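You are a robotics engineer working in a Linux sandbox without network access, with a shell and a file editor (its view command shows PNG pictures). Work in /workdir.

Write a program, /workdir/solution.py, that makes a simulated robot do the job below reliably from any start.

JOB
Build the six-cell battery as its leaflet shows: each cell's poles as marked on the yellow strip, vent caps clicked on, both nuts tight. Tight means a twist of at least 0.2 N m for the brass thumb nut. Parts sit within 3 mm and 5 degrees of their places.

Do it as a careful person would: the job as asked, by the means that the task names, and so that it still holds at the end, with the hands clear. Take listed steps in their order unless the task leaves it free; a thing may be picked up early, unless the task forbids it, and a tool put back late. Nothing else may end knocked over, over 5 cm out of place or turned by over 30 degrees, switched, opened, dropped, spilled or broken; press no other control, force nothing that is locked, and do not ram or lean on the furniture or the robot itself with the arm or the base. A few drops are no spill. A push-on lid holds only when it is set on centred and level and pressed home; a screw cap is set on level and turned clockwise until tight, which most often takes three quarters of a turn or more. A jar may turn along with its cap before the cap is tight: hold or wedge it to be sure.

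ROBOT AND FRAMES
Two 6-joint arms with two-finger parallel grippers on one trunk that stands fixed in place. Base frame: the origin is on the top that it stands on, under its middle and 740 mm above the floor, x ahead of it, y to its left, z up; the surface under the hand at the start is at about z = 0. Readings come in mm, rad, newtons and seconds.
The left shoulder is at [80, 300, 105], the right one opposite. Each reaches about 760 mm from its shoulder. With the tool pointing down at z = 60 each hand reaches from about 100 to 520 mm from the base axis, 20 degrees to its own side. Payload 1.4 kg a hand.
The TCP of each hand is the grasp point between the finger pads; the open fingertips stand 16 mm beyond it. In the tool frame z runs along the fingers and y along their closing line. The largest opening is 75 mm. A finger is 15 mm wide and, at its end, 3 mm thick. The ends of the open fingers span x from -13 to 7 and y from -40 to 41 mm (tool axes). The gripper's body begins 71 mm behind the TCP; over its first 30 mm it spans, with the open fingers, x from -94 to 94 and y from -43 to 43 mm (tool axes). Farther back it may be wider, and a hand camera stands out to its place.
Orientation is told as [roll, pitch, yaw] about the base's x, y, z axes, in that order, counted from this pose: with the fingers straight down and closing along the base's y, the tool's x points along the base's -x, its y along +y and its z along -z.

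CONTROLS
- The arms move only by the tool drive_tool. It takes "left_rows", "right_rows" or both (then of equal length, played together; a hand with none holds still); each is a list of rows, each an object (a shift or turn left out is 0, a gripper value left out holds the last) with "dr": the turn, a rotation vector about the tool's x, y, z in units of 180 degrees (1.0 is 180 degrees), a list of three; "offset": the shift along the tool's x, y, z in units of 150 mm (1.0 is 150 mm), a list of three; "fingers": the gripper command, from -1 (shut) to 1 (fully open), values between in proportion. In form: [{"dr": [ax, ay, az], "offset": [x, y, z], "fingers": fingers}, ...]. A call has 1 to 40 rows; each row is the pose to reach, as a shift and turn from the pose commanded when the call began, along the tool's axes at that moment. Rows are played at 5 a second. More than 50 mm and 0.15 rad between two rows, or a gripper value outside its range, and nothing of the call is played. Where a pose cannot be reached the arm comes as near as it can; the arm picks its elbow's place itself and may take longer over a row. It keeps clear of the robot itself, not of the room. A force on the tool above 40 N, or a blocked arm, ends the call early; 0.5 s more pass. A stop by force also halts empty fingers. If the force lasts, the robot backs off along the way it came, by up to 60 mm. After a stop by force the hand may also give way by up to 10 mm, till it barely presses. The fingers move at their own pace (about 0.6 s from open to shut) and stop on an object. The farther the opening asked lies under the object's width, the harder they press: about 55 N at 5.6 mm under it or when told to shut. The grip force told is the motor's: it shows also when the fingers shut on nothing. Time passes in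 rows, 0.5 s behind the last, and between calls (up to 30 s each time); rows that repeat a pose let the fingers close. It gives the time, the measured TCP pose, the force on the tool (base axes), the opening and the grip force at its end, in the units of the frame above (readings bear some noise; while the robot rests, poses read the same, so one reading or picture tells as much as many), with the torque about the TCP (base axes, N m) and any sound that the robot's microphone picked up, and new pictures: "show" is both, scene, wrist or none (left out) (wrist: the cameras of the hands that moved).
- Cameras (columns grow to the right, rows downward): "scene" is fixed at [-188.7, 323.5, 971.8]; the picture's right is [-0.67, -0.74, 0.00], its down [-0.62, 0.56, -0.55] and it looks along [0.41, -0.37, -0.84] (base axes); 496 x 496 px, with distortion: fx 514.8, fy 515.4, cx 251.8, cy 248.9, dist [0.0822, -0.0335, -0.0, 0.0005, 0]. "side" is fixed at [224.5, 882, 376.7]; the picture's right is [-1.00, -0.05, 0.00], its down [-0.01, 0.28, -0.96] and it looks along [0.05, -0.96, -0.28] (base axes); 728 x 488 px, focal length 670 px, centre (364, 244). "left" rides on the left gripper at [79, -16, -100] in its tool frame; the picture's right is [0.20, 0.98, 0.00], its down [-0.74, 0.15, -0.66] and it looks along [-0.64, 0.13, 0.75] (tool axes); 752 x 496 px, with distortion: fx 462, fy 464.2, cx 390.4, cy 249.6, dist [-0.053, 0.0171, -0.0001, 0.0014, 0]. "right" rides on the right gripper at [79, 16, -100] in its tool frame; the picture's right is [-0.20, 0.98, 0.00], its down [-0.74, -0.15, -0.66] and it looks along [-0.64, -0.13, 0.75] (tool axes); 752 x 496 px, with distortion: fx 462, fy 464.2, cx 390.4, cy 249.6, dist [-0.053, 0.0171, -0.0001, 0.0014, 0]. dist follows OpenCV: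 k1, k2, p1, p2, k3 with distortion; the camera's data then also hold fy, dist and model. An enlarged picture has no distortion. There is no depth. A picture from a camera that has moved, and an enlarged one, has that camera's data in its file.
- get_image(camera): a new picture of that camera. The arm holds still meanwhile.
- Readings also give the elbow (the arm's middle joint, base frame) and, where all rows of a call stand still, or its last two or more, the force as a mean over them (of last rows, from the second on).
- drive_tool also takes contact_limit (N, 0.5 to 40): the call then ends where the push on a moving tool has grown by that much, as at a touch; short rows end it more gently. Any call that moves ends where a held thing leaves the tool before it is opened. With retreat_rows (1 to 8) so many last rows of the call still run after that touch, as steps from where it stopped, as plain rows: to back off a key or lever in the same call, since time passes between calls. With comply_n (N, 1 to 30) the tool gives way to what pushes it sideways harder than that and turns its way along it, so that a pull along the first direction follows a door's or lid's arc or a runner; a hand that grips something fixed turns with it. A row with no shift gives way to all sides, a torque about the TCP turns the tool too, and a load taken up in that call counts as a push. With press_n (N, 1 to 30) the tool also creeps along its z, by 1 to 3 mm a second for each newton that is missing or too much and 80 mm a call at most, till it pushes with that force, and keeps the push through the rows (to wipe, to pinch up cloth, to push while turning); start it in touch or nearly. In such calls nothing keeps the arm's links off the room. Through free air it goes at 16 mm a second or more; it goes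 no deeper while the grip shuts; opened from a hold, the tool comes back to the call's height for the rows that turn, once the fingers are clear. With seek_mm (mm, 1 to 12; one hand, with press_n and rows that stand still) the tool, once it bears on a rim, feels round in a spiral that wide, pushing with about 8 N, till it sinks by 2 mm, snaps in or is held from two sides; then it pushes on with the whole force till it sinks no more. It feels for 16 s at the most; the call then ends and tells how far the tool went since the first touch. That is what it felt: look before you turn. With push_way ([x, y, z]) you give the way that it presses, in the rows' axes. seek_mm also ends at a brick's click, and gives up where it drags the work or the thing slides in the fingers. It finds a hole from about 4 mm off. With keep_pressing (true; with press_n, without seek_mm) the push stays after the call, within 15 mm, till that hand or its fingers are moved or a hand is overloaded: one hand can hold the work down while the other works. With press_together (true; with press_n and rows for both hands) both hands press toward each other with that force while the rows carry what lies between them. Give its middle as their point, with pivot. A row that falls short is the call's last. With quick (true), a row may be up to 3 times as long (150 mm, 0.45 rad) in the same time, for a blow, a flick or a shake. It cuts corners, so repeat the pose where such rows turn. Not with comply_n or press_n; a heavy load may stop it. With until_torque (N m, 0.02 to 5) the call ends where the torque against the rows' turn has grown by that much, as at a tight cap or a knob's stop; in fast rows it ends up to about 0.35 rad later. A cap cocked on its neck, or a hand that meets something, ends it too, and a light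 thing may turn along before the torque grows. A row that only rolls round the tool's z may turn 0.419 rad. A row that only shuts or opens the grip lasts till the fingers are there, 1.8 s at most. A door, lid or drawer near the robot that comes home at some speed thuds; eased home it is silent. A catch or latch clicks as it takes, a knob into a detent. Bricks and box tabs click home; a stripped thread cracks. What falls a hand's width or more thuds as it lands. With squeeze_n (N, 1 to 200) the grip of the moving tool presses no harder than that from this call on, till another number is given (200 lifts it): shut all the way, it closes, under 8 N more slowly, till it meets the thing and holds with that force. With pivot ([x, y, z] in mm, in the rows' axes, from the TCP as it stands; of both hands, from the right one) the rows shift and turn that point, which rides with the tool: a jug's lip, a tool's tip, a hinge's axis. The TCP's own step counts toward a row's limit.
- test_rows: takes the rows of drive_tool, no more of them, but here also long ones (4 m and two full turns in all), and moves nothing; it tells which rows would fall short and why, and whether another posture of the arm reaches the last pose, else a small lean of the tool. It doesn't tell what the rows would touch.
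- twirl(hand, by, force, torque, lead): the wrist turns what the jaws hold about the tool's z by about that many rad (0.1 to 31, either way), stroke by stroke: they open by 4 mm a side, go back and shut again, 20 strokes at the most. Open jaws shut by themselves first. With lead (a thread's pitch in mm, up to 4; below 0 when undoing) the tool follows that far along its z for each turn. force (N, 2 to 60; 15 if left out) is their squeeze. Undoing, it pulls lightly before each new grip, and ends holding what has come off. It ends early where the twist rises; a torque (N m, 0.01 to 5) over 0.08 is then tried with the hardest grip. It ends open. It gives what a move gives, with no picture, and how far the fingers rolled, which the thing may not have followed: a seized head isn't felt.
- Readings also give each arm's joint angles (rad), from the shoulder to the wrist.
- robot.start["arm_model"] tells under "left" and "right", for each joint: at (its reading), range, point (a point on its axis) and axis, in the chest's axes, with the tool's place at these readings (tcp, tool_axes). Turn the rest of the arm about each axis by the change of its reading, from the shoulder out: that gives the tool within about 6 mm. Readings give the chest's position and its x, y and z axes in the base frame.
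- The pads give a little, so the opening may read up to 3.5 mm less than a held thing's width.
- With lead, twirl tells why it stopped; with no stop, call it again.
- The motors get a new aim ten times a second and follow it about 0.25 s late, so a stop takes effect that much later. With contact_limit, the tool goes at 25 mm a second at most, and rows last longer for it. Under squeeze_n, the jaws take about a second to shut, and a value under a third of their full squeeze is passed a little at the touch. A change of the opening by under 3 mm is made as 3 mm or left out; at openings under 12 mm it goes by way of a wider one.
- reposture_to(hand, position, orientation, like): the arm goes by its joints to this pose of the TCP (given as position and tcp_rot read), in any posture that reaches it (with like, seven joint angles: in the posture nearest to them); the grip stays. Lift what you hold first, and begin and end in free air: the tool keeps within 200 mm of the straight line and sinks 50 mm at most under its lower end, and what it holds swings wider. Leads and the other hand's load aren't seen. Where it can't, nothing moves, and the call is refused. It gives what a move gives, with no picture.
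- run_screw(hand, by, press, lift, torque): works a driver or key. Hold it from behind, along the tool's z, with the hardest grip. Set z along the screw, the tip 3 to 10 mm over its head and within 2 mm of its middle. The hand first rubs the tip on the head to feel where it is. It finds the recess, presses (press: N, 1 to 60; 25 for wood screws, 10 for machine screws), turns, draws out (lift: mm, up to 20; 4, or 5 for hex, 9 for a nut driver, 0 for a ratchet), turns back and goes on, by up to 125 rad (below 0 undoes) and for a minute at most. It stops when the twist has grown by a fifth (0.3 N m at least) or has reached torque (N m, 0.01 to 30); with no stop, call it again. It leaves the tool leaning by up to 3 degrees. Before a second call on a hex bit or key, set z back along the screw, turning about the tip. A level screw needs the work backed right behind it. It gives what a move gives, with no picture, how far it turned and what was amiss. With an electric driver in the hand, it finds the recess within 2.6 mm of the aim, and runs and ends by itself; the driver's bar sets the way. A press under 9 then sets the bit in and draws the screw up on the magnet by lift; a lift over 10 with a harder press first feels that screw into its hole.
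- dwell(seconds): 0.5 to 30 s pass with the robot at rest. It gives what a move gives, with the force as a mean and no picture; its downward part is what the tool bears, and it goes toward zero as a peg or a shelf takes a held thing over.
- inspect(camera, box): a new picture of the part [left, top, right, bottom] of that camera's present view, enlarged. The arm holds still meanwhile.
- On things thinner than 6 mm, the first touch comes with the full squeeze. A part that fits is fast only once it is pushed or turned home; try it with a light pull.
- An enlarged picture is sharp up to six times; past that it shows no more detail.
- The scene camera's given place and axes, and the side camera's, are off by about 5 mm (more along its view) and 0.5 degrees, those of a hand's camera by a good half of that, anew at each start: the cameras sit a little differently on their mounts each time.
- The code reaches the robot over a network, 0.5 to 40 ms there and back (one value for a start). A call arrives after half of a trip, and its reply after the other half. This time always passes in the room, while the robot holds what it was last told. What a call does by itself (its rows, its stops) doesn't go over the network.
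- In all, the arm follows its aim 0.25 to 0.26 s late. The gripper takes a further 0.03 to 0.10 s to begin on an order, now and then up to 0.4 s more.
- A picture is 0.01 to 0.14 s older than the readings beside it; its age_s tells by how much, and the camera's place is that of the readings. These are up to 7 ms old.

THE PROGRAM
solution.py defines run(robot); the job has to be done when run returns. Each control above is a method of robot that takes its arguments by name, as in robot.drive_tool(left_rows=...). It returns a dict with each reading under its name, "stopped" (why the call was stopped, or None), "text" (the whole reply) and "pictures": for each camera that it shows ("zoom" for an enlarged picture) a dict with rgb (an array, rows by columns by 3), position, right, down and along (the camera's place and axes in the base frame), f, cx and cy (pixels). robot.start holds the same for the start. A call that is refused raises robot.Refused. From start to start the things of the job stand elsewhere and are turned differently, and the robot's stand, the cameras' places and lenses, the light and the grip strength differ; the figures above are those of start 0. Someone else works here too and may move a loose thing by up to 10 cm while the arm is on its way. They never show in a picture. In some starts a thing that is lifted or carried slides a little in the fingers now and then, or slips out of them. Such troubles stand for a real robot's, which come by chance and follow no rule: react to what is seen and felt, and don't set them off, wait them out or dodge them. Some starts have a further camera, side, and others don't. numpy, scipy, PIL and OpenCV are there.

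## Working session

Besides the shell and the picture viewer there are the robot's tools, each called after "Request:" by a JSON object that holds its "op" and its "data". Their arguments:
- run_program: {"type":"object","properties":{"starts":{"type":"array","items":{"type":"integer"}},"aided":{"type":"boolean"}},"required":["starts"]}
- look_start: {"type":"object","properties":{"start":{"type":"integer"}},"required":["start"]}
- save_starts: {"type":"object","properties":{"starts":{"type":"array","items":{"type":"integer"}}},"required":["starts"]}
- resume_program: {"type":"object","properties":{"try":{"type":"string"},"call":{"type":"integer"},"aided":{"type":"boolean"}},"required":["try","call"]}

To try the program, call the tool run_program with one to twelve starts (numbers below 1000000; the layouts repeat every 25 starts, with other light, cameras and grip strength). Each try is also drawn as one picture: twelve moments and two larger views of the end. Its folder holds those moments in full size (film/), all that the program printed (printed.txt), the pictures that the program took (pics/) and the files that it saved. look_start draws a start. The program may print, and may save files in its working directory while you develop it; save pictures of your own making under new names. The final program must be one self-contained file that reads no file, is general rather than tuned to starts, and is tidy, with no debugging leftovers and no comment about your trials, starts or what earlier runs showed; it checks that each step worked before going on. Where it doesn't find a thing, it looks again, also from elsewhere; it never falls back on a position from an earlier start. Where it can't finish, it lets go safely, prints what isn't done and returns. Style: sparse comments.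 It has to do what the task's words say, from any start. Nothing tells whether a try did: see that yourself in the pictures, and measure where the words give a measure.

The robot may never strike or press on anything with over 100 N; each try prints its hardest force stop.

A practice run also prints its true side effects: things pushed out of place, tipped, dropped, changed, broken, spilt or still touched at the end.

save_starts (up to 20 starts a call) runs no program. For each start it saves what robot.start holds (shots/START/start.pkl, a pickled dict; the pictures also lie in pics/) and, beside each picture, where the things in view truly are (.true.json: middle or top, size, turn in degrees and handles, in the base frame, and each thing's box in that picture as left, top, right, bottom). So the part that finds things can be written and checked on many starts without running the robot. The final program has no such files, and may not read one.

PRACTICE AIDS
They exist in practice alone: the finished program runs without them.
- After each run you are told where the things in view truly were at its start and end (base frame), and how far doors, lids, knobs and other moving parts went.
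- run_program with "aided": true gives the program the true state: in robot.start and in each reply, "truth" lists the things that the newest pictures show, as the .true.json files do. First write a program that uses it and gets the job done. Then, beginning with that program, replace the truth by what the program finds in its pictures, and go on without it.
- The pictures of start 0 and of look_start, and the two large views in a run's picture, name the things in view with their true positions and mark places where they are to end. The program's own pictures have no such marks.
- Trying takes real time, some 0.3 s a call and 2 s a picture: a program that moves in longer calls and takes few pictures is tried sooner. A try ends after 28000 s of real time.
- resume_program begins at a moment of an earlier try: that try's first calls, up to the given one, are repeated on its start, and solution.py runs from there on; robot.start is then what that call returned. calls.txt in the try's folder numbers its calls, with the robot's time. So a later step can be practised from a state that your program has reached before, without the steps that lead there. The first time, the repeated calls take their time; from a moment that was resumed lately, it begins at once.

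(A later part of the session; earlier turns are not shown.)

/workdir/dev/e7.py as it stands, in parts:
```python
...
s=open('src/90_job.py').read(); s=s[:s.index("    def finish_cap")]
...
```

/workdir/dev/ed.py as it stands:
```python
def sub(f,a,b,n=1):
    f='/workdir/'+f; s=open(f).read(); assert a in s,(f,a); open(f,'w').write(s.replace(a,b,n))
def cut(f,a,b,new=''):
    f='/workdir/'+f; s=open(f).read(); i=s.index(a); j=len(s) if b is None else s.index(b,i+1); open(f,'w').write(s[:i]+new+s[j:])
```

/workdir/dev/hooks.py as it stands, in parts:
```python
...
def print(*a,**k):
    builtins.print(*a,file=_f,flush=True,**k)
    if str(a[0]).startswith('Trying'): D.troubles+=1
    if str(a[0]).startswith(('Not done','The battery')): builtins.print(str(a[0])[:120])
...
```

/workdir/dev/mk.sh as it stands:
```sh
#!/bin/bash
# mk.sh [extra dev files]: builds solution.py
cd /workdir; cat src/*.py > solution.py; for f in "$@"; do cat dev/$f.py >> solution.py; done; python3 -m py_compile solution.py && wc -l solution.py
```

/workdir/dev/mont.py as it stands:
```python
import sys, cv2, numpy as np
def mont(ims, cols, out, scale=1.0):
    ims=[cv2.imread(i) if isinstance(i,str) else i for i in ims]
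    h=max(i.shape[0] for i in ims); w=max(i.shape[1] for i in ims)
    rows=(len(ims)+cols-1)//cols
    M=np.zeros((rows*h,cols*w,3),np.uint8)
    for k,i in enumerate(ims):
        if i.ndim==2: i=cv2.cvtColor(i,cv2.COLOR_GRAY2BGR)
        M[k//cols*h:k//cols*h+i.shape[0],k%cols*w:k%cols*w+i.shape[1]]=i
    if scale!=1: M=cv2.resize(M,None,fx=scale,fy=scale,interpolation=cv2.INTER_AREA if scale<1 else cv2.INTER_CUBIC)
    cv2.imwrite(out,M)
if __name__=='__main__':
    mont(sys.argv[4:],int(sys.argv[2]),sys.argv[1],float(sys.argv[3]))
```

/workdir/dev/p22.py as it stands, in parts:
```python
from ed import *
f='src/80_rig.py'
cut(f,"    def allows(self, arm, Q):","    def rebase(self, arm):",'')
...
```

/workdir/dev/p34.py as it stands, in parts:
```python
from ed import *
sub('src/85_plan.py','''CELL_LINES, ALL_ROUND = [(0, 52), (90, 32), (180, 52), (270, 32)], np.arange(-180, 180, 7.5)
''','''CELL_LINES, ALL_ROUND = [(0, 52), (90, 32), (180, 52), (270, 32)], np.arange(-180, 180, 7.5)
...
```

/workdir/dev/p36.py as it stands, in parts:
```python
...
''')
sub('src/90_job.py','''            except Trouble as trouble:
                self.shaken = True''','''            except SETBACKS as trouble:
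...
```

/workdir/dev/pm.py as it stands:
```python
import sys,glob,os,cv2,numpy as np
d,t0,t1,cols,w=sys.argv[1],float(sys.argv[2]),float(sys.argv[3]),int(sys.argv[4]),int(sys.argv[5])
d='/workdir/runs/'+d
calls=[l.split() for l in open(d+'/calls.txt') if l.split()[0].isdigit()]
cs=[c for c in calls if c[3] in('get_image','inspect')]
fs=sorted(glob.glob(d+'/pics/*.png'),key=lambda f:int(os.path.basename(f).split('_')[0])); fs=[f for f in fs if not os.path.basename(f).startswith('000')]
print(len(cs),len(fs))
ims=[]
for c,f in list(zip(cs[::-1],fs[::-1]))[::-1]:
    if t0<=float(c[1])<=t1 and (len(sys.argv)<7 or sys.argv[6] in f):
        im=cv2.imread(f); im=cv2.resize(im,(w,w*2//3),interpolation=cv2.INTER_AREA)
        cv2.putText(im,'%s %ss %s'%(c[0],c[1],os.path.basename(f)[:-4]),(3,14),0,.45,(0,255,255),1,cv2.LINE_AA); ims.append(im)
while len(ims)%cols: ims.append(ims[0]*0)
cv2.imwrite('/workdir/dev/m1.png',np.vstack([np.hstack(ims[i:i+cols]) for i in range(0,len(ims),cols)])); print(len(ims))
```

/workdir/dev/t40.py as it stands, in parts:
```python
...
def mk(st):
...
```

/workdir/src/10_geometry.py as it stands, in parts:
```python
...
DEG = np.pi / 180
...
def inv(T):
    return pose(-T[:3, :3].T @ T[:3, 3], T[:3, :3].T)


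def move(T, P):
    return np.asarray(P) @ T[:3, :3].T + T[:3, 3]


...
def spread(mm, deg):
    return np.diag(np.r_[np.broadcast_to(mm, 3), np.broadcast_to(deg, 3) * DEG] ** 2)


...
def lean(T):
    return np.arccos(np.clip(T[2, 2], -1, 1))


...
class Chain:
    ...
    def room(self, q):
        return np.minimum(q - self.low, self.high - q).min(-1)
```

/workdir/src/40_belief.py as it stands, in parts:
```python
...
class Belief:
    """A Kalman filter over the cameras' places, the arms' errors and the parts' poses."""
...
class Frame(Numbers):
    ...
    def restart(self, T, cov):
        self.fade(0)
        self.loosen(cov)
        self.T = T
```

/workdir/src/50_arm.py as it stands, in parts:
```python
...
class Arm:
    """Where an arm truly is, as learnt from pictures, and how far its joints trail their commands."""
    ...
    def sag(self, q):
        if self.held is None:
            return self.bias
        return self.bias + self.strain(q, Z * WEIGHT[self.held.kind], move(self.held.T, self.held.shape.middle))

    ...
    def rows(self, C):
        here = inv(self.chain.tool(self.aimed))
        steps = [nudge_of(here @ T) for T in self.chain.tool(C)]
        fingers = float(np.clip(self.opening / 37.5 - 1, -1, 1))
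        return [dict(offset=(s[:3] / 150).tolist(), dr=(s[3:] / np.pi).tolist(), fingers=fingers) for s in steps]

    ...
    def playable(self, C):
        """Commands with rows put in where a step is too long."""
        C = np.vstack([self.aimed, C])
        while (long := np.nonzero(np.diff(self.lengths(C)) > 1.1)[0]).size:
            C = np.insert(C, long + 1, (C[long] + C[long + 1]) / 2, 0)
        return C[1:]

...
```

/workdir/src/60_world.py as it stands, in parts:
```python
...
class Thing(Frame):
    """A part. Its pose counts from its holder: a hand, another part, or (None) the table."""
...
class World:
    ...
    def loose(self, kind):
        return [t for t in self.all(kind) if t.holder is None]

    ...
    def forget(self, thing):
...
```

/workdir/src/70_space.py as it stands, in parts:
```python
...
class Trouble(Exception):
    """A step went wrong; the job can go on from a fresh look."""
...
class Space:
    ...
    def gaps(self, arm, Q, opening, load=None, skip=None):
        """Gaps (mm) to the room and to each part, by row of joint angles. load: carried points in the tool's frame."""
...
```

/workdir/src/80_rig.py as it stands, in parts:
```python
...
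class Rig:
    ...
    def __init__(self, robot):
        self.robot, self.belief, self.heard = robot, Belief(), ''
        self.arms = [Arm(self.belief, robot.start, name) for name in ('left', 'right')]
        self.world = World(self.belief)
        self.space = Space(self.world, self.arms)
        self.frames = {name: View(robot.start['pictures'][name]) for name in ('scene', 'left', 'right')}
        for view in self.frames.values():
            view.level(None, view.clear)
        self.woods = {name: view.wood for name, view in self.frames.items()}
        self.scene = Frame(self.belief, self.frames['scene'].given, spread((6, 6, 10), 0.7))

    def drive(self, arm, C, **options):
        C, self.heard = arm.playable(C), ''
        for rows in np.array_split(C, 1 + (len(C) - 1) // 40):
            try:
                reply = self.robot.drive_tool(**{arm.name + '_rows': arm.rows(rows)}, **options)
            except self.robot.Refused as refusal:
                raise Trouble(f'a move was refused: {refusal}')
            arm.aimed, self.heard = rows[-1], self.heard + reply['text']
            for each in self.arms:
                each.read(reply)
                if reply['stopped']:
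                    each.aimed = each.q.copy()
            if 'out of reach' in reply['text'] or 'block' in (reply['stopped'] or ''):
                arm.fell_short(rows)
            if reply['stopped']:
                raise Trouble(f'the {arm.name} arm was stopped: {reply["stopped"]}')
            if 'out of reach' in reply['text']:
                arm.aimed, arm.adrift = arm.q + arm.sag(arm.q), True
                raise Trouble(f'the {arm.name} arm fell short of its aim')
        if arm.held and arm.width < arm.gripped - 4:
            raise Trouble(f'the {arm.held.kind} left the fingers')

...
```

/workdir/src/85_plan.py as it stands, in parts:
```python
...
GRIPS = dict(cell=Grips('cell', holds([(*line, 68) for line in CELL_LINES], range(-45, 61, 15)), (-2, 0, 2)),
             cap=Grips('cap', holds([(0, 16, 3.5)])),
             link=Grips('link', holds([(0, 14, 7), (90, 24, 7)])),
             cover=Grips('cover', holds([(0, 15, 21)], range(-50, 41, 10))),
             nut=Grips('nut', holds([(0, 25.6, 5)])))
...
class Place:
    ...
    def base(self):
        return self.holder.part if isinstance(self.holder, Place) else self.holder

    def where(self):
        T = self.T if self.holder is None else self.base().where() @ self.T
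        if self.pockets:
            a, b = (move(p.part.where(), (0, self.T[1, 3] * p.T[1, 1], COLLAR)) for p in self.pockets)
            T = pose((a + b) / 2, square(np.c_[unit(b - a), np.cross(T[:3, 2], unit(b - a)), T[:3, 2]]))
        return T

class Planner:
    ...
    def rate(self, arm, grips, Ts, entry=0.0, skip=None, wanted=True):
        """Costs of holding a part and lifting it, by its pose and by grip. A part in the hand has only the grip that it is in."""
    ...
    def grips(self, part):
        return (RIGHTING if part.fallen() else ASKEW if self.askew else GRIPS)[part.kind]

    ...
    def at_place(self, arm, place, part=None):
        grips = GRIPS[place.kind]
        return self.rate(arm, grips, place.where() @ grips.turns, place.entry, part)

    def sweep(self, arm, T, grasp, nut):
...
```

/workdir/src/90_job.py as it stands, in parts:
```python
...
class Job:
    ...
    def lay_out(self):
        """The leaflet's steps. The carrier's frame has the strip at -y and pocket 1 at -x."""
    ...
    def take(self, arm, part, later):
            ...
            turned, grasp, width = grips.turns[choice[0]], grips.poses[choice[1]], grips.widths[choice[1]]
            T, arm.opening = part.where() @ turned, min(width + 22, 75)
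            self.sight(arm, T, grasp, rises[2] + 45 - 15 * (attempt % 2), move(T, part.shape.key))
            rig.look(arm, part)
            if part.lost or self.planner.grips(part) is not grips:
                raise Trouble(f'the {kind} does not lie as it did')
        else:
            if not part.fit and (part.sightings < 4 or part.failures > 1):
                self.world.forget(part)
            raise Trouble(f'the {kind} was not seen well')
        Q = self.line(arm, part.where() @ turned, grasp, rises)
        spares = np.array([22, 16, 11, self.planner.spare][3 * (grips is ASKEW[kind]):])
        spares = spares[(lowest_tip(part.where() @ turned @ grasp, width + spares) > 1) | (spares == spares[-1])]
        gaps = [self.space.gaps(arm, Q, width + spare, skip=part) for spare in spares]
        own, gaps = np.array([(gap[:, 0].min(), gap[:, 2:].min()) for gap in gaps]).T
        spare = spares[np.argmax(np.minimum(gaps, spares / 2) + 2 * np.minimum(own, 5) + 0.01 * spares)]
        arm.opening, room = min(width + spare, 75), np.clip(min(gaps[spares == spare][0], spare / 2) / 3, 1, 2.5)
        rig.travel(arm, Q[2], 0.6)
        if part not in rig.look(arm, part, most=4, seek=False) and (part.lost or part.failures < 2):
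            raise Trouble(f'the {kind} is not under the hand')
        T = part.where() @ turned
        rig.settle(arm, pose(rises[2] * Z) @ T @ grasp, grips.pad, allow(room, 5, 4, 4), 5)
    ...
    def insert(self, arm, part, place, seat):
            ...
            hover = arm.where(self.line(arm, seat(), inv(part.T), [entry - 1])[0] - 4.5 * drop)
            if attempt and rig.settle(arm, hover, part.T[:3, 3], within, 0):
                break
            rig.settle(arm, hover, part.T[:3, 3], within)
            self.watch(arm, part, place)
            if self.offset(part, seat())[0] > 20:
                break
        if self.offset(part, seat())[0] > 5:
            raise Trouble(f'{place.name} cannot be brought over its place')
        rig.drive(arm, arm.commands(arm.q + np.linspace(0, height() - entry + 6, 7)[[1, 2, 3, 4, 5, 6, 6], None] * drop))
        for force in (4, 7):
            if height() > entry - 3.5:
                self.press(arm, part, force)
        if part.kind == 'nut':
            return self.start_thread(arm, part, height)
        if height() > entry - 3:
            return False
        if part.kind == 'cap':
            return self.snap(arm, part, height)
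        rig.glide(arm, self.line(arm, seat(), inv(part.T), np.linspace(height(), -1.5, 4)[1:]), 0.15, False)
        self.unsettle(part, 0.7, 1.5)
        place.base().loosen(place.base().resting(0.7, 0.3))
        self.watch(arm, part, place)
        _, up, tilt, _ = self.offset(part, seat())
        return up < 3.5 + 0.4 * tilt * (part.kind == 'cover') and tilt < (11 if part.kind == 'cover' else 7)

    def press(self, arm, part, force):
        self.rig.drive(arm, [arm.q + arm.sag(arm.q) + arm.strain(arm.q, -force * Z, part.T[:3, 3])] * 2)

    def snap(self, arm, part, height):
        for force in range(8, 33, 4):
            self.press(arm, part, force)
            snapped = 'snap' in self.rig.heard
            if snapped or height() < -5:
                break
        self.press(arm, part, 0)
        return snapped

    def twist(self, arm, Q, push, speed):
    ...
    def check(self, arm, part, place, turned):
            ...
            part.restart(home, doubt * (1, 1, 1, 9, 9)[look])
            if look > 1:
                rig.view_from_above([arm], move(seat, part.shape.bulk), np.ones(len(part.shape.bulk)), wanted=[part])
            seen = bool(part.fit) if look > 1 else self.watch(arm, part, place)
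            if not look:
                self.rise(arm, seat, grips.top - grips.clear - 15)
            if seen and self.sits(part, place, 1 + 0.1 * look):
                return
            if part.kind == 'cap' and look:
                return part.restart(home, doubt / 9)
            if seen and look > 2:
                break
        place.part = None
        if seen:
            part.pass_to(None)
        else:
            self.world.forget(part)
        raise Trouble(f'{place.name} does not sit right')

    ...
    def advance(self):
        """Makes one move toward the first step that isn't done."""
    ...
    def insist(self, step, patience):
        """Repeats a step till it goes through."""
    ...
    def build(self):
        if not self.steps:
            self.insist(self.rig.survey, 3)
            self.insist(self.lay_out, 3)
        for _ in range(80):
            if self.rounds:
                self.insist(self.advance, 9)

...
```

```bash
cd /workdir; python3 dev/pm.py 049_start248 60 420 10 190
```

```text
256 256
80
```

View /workdir/dev/m1.png

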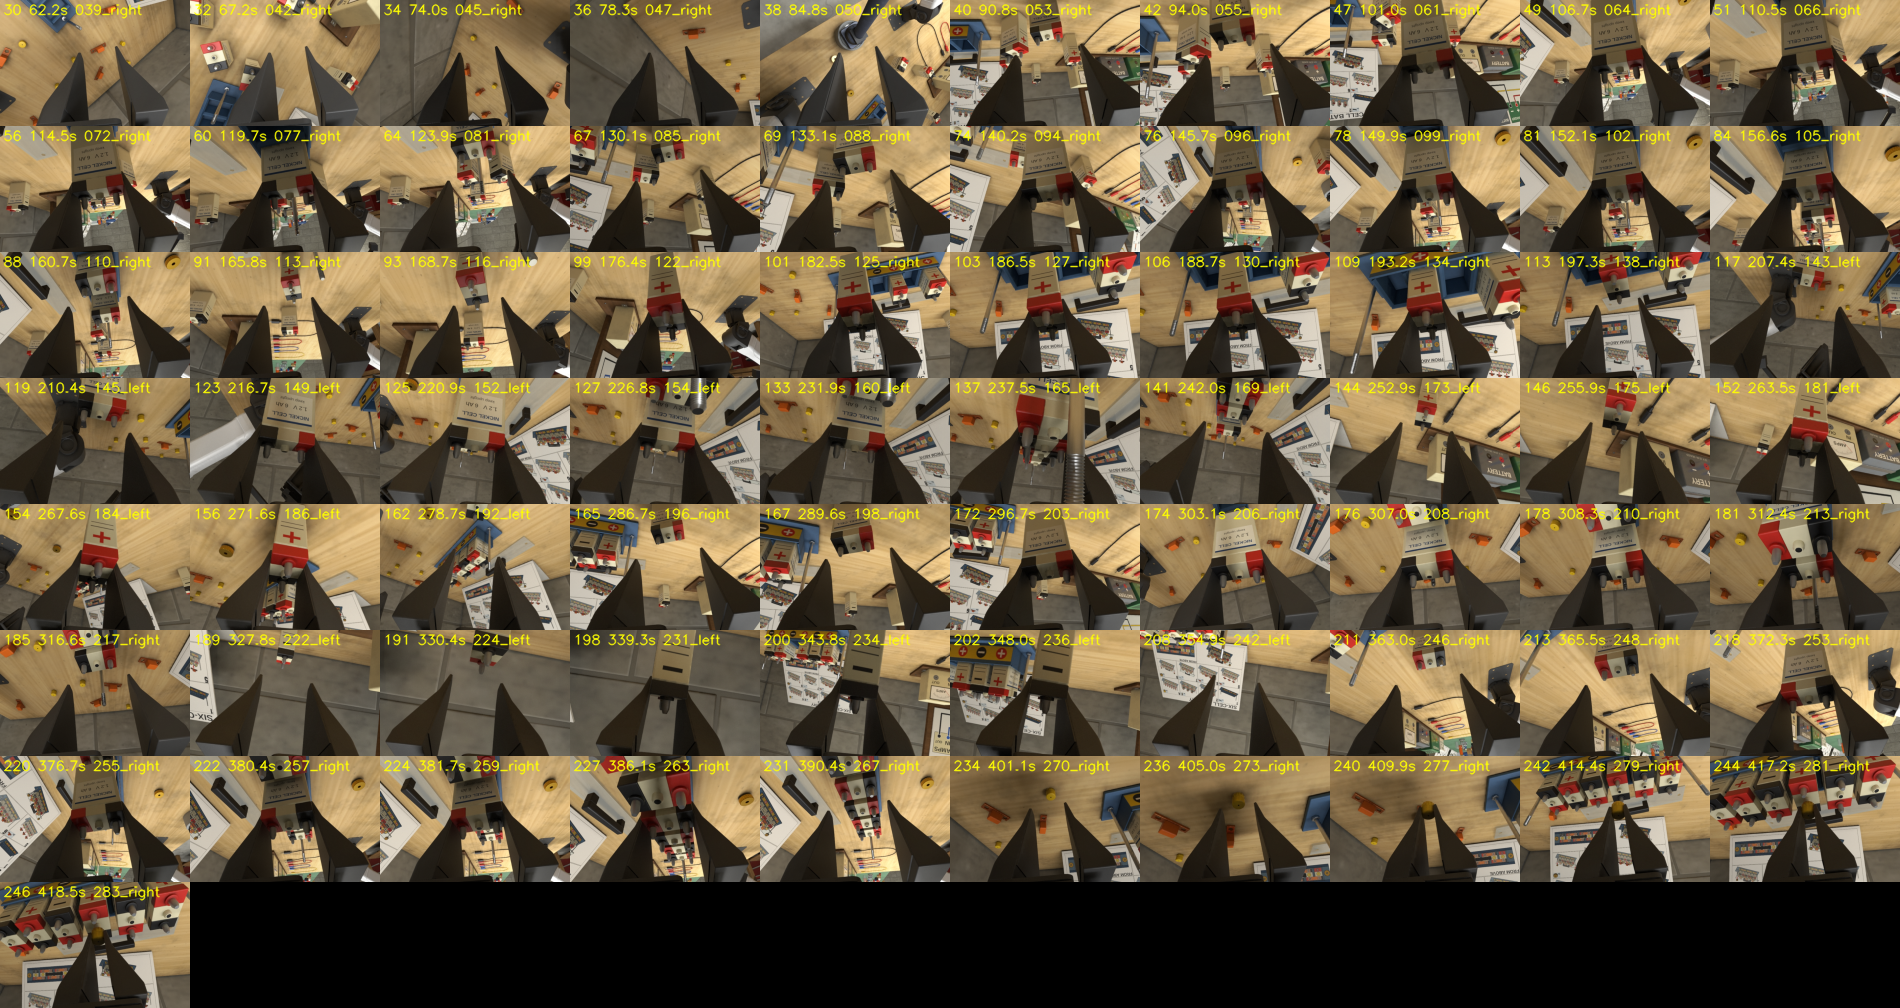

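```bash
cd /workdir; export OMP_NUM_THREADS=1; cat > dev/t91.py <<'E'
from lib import *
from replay import load
job=load('/workdir/runs/046_start192/job0244.pkl'); rig=job.rig; arm=rig.arms[0]
for a in rig.arms: print(a.name,a.q,a.held and a.held.kind)
old=Space.route
def route(s,arm,goal,level=True):
    load=arm.held and move(arm.held.T, arm.held.shape.skin)
    print('route',arm.name,arm.q,goal,level,s.gaps(arm,np.array([arm.q,goal]),max(arm.opening,arm.width),load).min(1),arm.chain.room(goal),arm.where(goal)[:3,3],lean(arm.where(goal)@arm.held.T)/DEG if arm.held else '')
    t=time.time()
    try: return old(s,arm,goal,level)
    finally: print('  %.1fs'%(time.time()-t))
Space.route=route
def drive(s,arm,C,**k): arm.q=arm.aimed=np.array(C[-1])-arm.sag(C[-1])
Rig.drive=drive; Rig.look=lambda *a,**k:[]; Rig.overlook=lambda *a,**k:[]; Arm.learn_friction=lambda *a:None
try: job.advance()
except Exception as e: print(repr(e))
E
PYTHONPATH=$PYTHONPATH:dev python3 dev/t91.py; python3 - <<'E'
c=[l.split() for l in open('/workdir/runs/049_start248/calls.txt') if l.split()[0].isdigit()]
print([(b[0],b[1],round(float(b[1])-float(a[1]),1)) for a,b in zip(c,c[1:]) if float(b[1])-float(a[1])>7.5])
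E
```

```text
left [-0.6  -0.27  1.51  1.51 -0.11 -0.65] cell
right [-0.01 -0.93  2.11  1.29  0.01  0.01] None
route left [-0.6  -0.27  1.51  1.51 -0.11 -0.65] [-0.88 -0.59  1.98  1.44 -0.02 -0.24] True [40.  32.7] 0.09996209592015637 [152.02 202.99 181.17] 0.024771593674223494
  0.0s
route left [-0.88 -0.6   2.    1.42 -0.   -0.23] [-1.03 -0.14  1.61  1.36  0.02 -0.1 ] True [31.44 40.  ] 0.18011338529280763 [198.78  92.49 205.17] 0.02485648717443546
  0.0s
[('143', '252.9', 7.6), ('233', '401.1', 8.4), ('446', '702.2', 7.9), ('490', '763.2', 8.7), ('608', '937.6', 9.6), ('610', '948.1', 10.5), ('613', '957.9', 9.6), ('616', '969.2', 11.1), ('619', '980.1', 10.7), ('622', '1002.7', 22.5), ('641', '1034.2', 9.7)]
```

```bash
cd /workdir; python3 dev/pm.py 049_start248 900 1030 6 310; sed -n 600,625p runs/049_start248/calls.txt | tr '\n' ';'
```

```text
256 256
18
600 911.2 s drive_tool;601 918.4 s drive_tool;602 919.1 s drive_tool;603 920.3 s drive_tool;604 921.8 s drive_tool;605 921.8 s get_image;606 923.7 s drive_tool;607 928.0 s drive_tool;608 937.6 s drive_tool;609 937.6 s get_image;610 948.1 s drive_tool;611 948.1 s get_image;612 948.3 s inspect;613 957.9 s drive_tool;614 957.9 s get_image;615 958.1 s inspect;616 969.2 s drive_tool;617 969.2 s get_image;618 969.4 s inspect;619 980.1 s drive_tool;620 980.1 s get_image;621 980.2 s inspect;622 1002.7 s drive_tool;623 1002.7 s get_image;624 1006.0 s drive_tool;625 1006.0 s get_image;
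```

View /workdir/dev/m1.png

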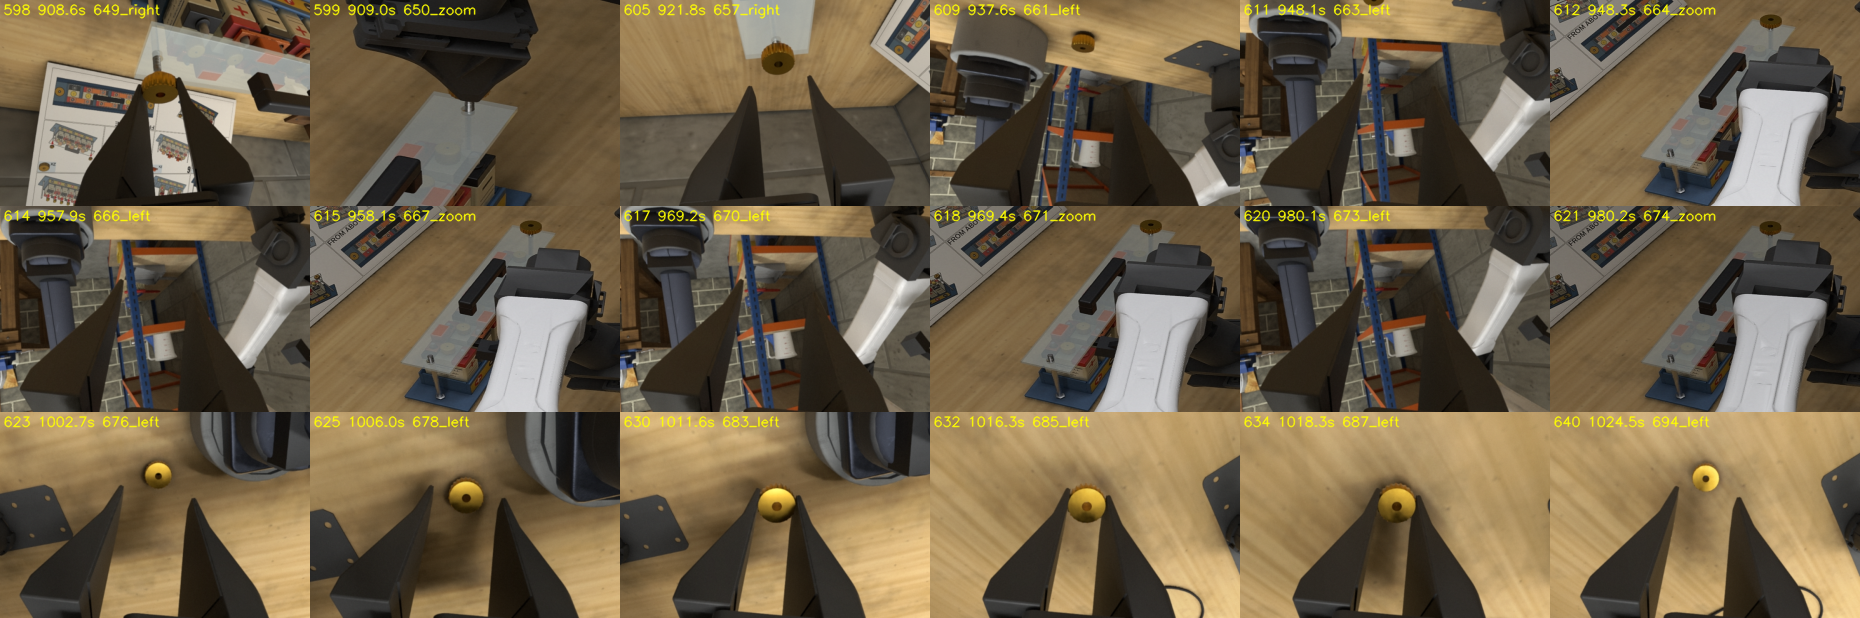

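```bash
cd /workdir/dev; export OMP_NUM_THREADS=1; cat > p37.py <<'E'
from ed import *
sub('src/85_plan.py','''        grips = GRIPS[place.kind]
        return self.rate(arm, grips, place.where() @ grips.turns, place.entry, part)
''','''        grips, wanted = GRIPS[place.kind], True
        if place.kind == 'cap' and place.holder:  # a finger between a cap and a post wedges, and lifts the cell
            wanted = abs((grips.turns[:, None] @ (inv(part.T)[None] if part else grips.poses))[..., 1, 1]) < 0.54
        return self.rate(arm, grips, place.where() @ grips.turns, place.entry, part, wanted)
''')
sub('src/90_job.py','''            if part.kind == 'cap' and look:
                return part.restart(home, doubt / 9)
''','''            if part.kind == 'cap' and look and (seen or place.base().fit):
                return part.restart(home, doubt / 9)
''')
sub('src/90_job.py','''            self.world.forget(part)
        raise Trouble(f'{place.name} does not sit right')
''','''            self.world.forget(part)
            if part.kind == 'cap' and place.base().misses > 2:
                self.world.forget(place.base())
                place.holder.part = None
        raise Trouble(f'{place.name} does not sit right')
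''')
sub('src/80_rig.py',"        C, self.heard = arm.playable(C), ''\n","        C = arm.playable(C)\n")
sub('src/80_rig.py',"arm.aimed, self.heard = rows[-1], self.heard + reply['text']","arm.aimed, self.snapped = rows[-1], self.snapped or 'snap' in reply['text']")
sub('src/80_rig.py',"self.robot, self.belief, self.heard = robot, Belief(), ''","self.robot, self.belief, self.snapped = robot, Belief(), False")
sub('src/90_job.py','''            snapped = 'snap' in self.rig.heard
            if snapped or height() < -5:
                break
        self.press(arm, part, 0)
        return snapped
''','''            if self.rig.snapped or height() < -5:
                break
        self.press(arm, part, 0)
        return self.rig.snapped
''')
sub('src/90_job.py','''            raise Trouble(f'{place.name} cannot be brought over its place')
''','''            raise Trouble(f'{place.name} cannot be brought over its place')
        rig.snapped = False
''')
sub('src/90_job.py','''        if height() > entry - 3:
            return False
''','''        if height() > entry - 3 and not rig.snapped:
            return False
''')
sub('src/90_job.py',"self.insist(self.advance, 9)","self.insist(self.advance, 14)")
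E
python3 p37.py; cd ..; grep -n "heard" src/*.py dev/hooks.py | cut -c1-160; cat runs/04[5-7]*/log.txt | grep SOUND | sed 's/SOUND [0-9]*//; s/[0-9.]\+/N/g' | sort | uniq -c | sort -rn | head; ls shots | tr '\n' ' '
(PYTHONPATH=$PYTHONPATH:dev timeout 500 python3 dev/t40.py 0 1 2 3 4 5 6 7 8 9 10 11 12 > dev/o1.txt 2>&1 &) ; (PYTHONPATH=$PYTHONPATH:dev timeout 500 python3 dev/t40.py 13 14 15 16 17 18 19 20 21 22 23 24 > dev/o2.txt 2>&1 &)
```

```text
dev/hooks.py:32:                if 'sound' in l.lower() or 'heard' in l.lower(): print('   SOUND',D.n,l[:150])
     83     heard: snap
      6     heard: thud
0 1 10 11 12 13 14 15 16 17 18 19 2 20 21 22 23 24 3 4 5 6 7 8 9 
```

```bash
cd /workdir; python3 - <<'E'
import cv2,numpy as np
ims=[cv2.imread(f'runs/049_start{n}/film.png')[600:] for n in (248,244,246,227,231)]
ims=[cv2.resize(i,None,fx=.75,fy=.75,interpolation=cv2.INTER_AREA) for i in ims]; ims.append(ims[0]*0)
cv2.imwrite('dev/m2.png',np.vstack([np.hstack(ims[i:i+2]) for i in (0,2,4)]))
E
```

```text
(no output)
```

View /workdir/dev/m2.png

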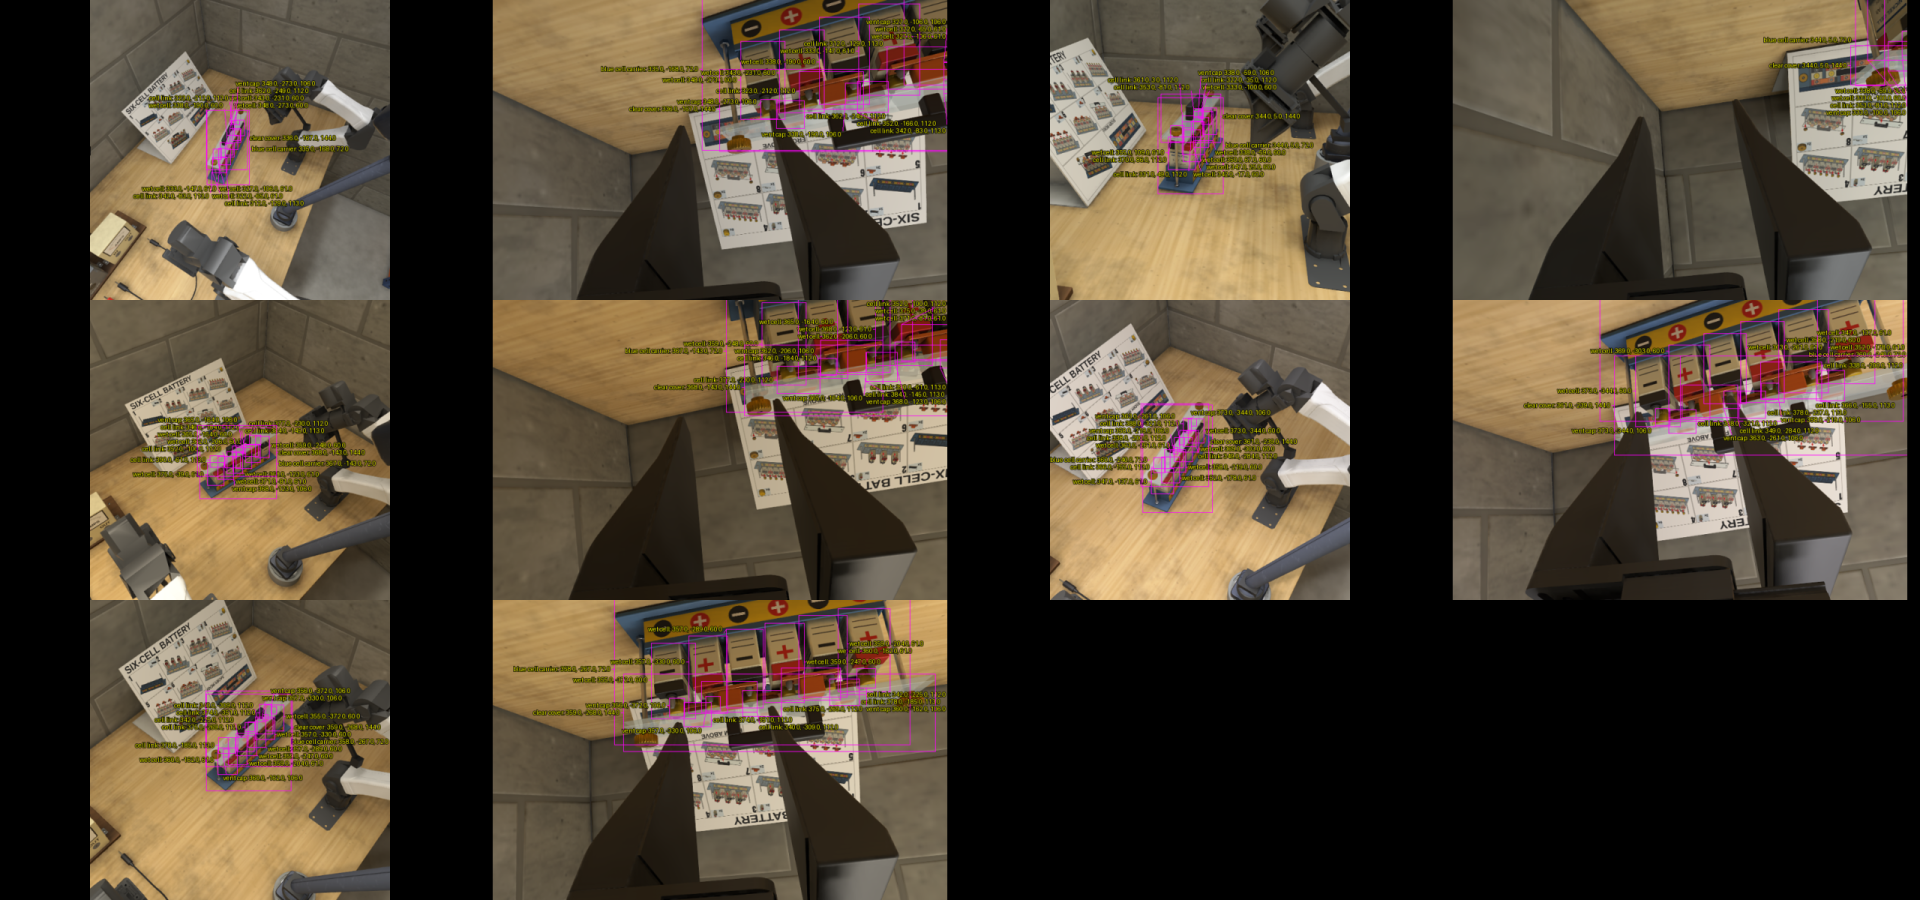

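```bash
cd /workdir; python3 dev/pm.py 049_start227 330 600 10 190; cp dev/m1.png dev/m2.png; python3 dev/pm.py 049_start231 900 1130 10 190
```

```text
232 232
60
262 262
50
```

View /workdir/dev/m2.png

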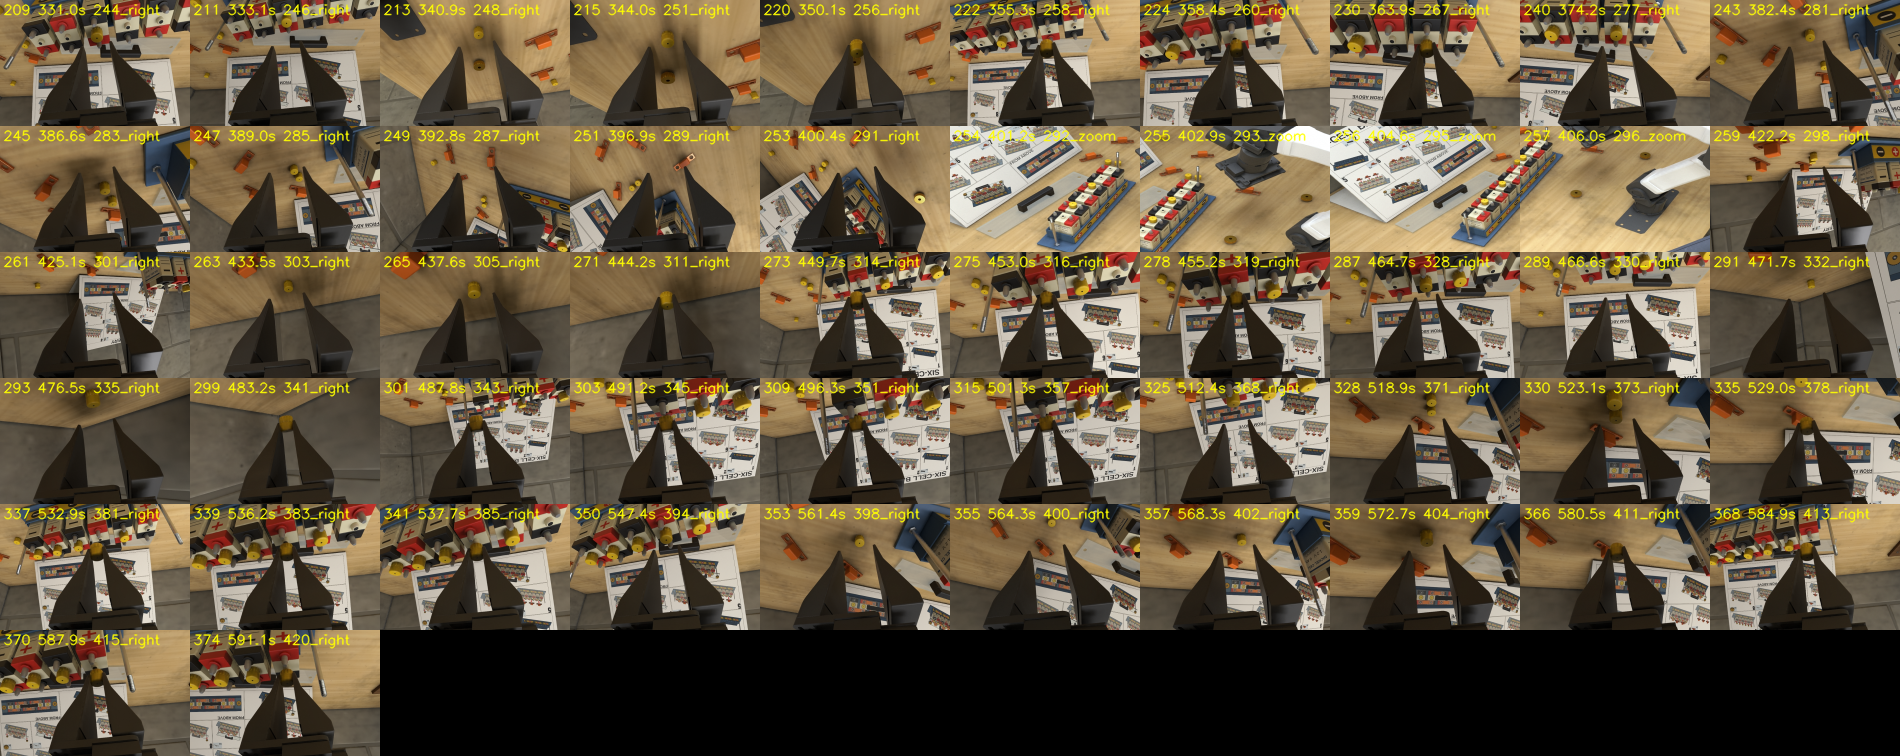

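View /workdir/dev/m1.png

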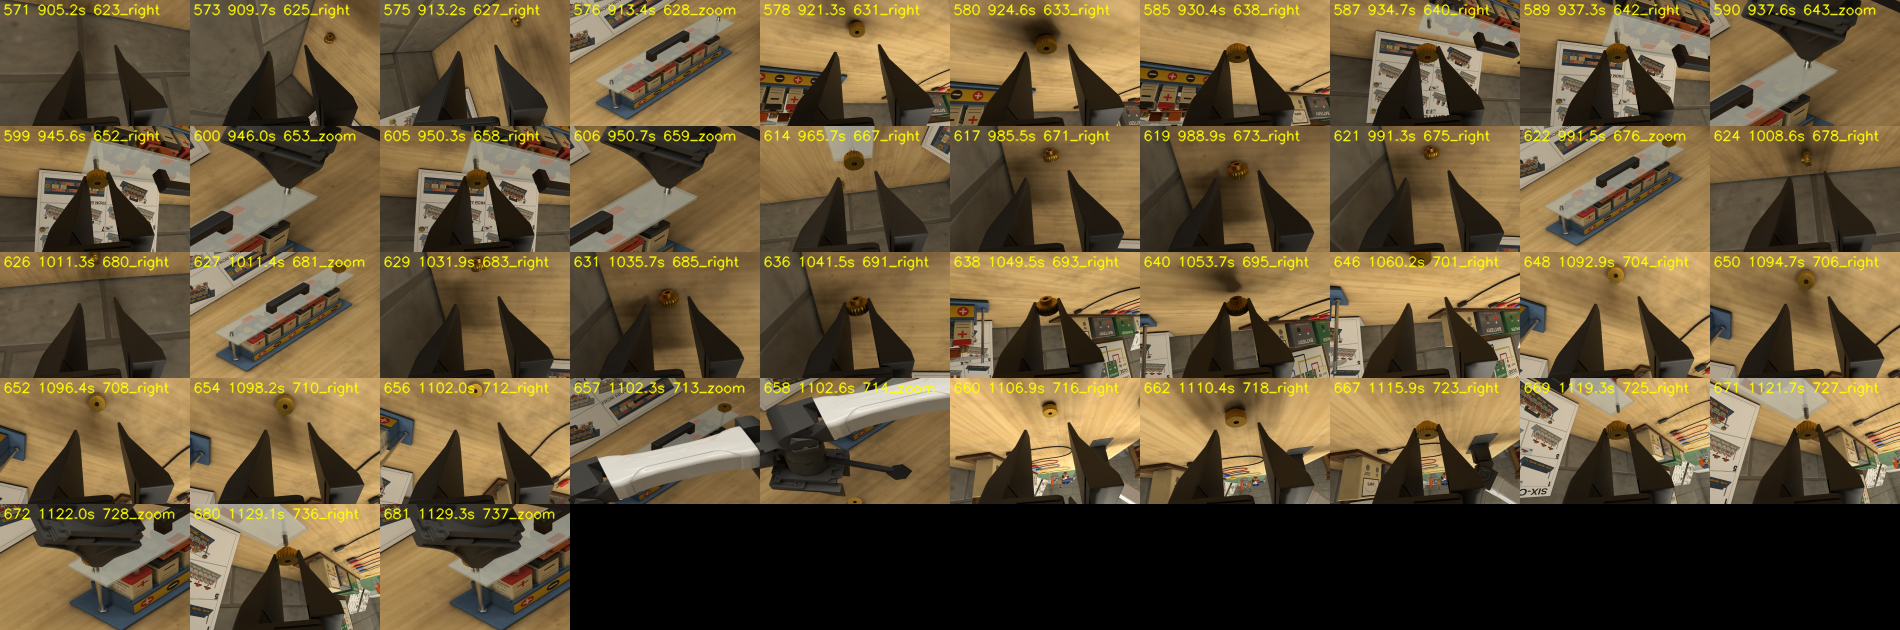

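```bash
cd /workdir; sleep 100; while pgrep -f t40.py >/dev/null; do sleep 5; done; cat dev/o1.txt dev/o2.txt | grep -v "^  stroke" | sed 's/floor.*//' | grep "==\|cap\|INF\|FAIL\|STROKE\|Error" | cut -c1-150
```

```text
== 0 missing {'cap': 3, 'nut': 2} 
== 1 missing {'cap': 3, 'nut': 2} 
== 2 missing {'cap': 3, 'nut': 2} 
== 3 missing {'cap': 3, 'nut': 2} 
== 4 missing {'cap': 3, 'nut': 2} 
== 5 missing {'leaflet': 1, 'link': 1, 'cap': 2, 'nut': 2} 
== 6 missing {'cap': 3, 'nut': 2} 
== 7 missing {'cap': 3, 'nut': 2} 
== 8 missing {'cap': 3, 'nut': 2} 
== 9 missing {'cap': 3, 'nut': 2} 
== 10 missing {'cap': 3, 'nut': 2} 
== 11 missing {'cap': 3, 'nut': 2} 
== 12 missing {'cap': 3, 'nut': 2} 
== 13 missing {'cap': 3, 'nut': 2} 
  1.4s cost 5.8 right cap [ 634. -442.] -> vent cap 2 [310. -81.] w 18.13242968427517 tilt -38 spare 6.0 askew 
== 14 missing {'cap': 3, 'nut': 2} 
  1.1s cost 11.9 right cap [ 130. -338.] -> vent cap 1 [368.  43.] w 16.0 tilt -15 spare 8.0  
== 15 missing {'cap': 3, 'nut': 2} 
== 16 missing {'cap': 3, 'nut': 2} 
== 17 missing {'cap': 3, 'nut': 2} 
== 18 missing {'cap': 3, 'nut': 2} 
== 19 missing {'cap': 3, 'nut': 2} 
== 20 missing {'cap': 3, 'nut': 2} 
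  1.4s cost 6.3 right cap [ 416. -137.] -> a free spot [210. -80.] w 16.0 tilt -15 spare 8.0   SETDOWN
== 21 missing {'cap': 3, 'nut': 2} 
== 22 missing {'cap': 3, 'nut': 2} 
== 23 missing {'cap': 3, 'nut': 2} 
== 24 missing {'cap': 3, 'nut': 2} 
```

```bash
cd /workdir; export OMP_NUM_THREADS=1; cat > dev/t92.py <<'E'
from t40 import *
for st in sys.argv[1:]:
    job=mk(st); W=job.world; P=job.planner; W.strip=9; W.marks[0]=9*(-1)**np.arange(6); job.rig.view_from_above=lambda *a,**k:None; job.lay_out()
    for l in job.steps[:3]:
        for k in l:
            t=(W.loose(k.kind) or [None])[0]
            if t is None: t=Thing(job.belief,k.kind,np.eye(4),spread(1,1)); W.things.append(t)
            t.holder=k.base(); t.T=k.T.copy(); k.part=t
    out=[]
    for k in job.steps[2]:
        W.things.remove(k.part); c=[P.at_place(a,k).min(0) for a in job.rig.arms]; W.things.append(k.part)
        out.append('%4.1f/%2d'%(np.min(c),np.isfinite(c).sum()))
    print(st,*out,flush=True)
E
PYTHONPATH=$PYTHONPATH:dev python3 dev/t92.py $(seq 0 12) > dev/o1.txt 2>&1 & PYTHONPATH=$PYTHONPATH:dev python3 dev/t92.py $(seq 13 24) > dev/o2.txt 2>&1; wait; cat dev/o1.txt dev/o2.txt
```

```text
0  2.0/10  2.0/13  2.0/17  2.0/17  2.0/18  2.0/19
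1  2.0/14  2.0/15  2.0/12  2.0/10  2.0/ 7  2.0/ 7
2  2.0/13  2.0/ 9  2.0/ 7  2.0/ 7  2.0/ 7  2.0/ 7
3  2.0/16  2.0/14  2.0/16  2.0/14  2.0/14  2.0/13
4  2.0/16  2.0/14  2.0/16  2.0/15  2.0/12  2.0/ 8
5  2.0/13  2.0/14  2.0/14  2.0/16  2.0/14  2.0/13
6  2.0/12  2.0/ 9  2.0/ 7  2.0/ 7  2.0/ 7  2.0/ 7
7  2.0/15  2.0/14  2.0/16  2.0/19  2.0/17  2.0/17
8  2.0/17  2.0/17  2.0/17  2.0/17  2.0/14  2.0/13
9  2.0/ 7  2.0/ 7  2.0/ 7  2.0/ 7  2.0/10  2.0/12
10  2.0/14  2.0/14  2.0/16  2.0/14  2.0/14  2.0/15
11  2.0/14  2.0/16  2.0/14  2.0/14  2.0/13  2.0/12
12  1.7/18  2.0/20  2.0/20  2.0/19  2.0/18  2.0/16
13  2.0/18  2.0/16  2.0/17  2.0/13  2.0/11  2.0/ 8
14  1.8/16  2.0/17  2.0/17  2.0/16  2.0/14  2.0/13
15  2.0/ 8  2.0/12  2.0/15  2.0/16  2.0/15  2.0/17
16  2.0/14  2.0/15  2.0/16  2.0/16  2.0/17  2.0/15
17  2.0/17  2.0/18  2.0/18  2.0/18  2.0/16  2.0/16
18  2.0/17  2.0/14  2.0/14  2.0/15  2.0/12  2.0/ 9
19  2.0/15  2.0/17  2.0/17  2.0/18  2.0/15  2.0/14
20  2.0/18  2.0/17  2.0/17  2.0/15  2.0/12  2.0/ 8
21  2.0/15  2.0/14  2.0/13  2.0/12  2.0/ 9  2.0/ 7
22  2.0/13  2.0/12  2.0/11  2.0/ 9  2.0/ 7  2.0/ 7
23  1.7/17  2.0/16  2.0/12  2.0/ 9  2.0/ 7  2.0/ 7
24  2.0/16  2.0/13  2.0/11  2.0/ 8  2.0/ 7  2.0/ 7
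```

```bash
cd /workdir; rm -rf bak/src_l; cp -r src bak/src_l; dev/mk.sh; diff -r bak/src_k src
```

```text
2539 solution.py
diff -r bak/src_k/80_rig.py src/80_rig.py
10c10
<         self.robot, self.belief, self.heard = robot, Belief(), ''
---
>         self.robot, self.belief, self.snapped = robot, Belief(), False
21c21
<         C, self.heard = arm.playable(C), ''
---
>         C = arm.playable(C)
27c27
<             arm.aimed, self.heard = rows[-1], self.heard + reply['text']
---
>             arm.aimed, self.snapped = rows[-1], self.snapped or 'snap' in reply['text']
diff -r bak/src_k/85_plan.py src/85_plan.py
137,138c137,140
<         grips = GRIPS[place.kind]
<         return self.rate(arm, grips, place.where() @ grips.turns, place.entry, part)
---
>         grips, wanted = GRIPS[place.kind], True
>         if place.kind == 'cap' and place.holder:  # a finger between a cap and a post wedges, and lifts the cell
>             wanted = abs((grips.turns[:, None] @ (inv(part.T)[None] if part else grips.poses))[..., 1, 1]) < 0.54
>         return self.rate(arm, grips, place.where() @ grips.turns, place.entry, part, wanted)
diff -r bak/src_k/90_job.py src/90_job.py
228a229
>         rig.snapped = False
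235c236
<         if height() > entry - 3:
---
>         if height() > entry - 3 and not rig.snapped:
252,253c253
<             snapped = 'snap' in self.rig.heard
<             if snapped or height() < -5:
---
>             if self.rig.snapped or height() < -5:
256c256
<         return snapped
---
>         return self.rig.snapped
318c318
<             if part.kind == 'cap' and look:
---
>             if part.kind == 'cap' and look and (seen or place.base().fit):
326a327,329
>             if part.kind == 'cap' and place.base().misses > 2:
>                 self.world.forget(place.base())
>                 place.holder.part = None
502c505
<                 self.insist(self.advance, 9)
---
>                 self.insist(self.advance, 14)
```

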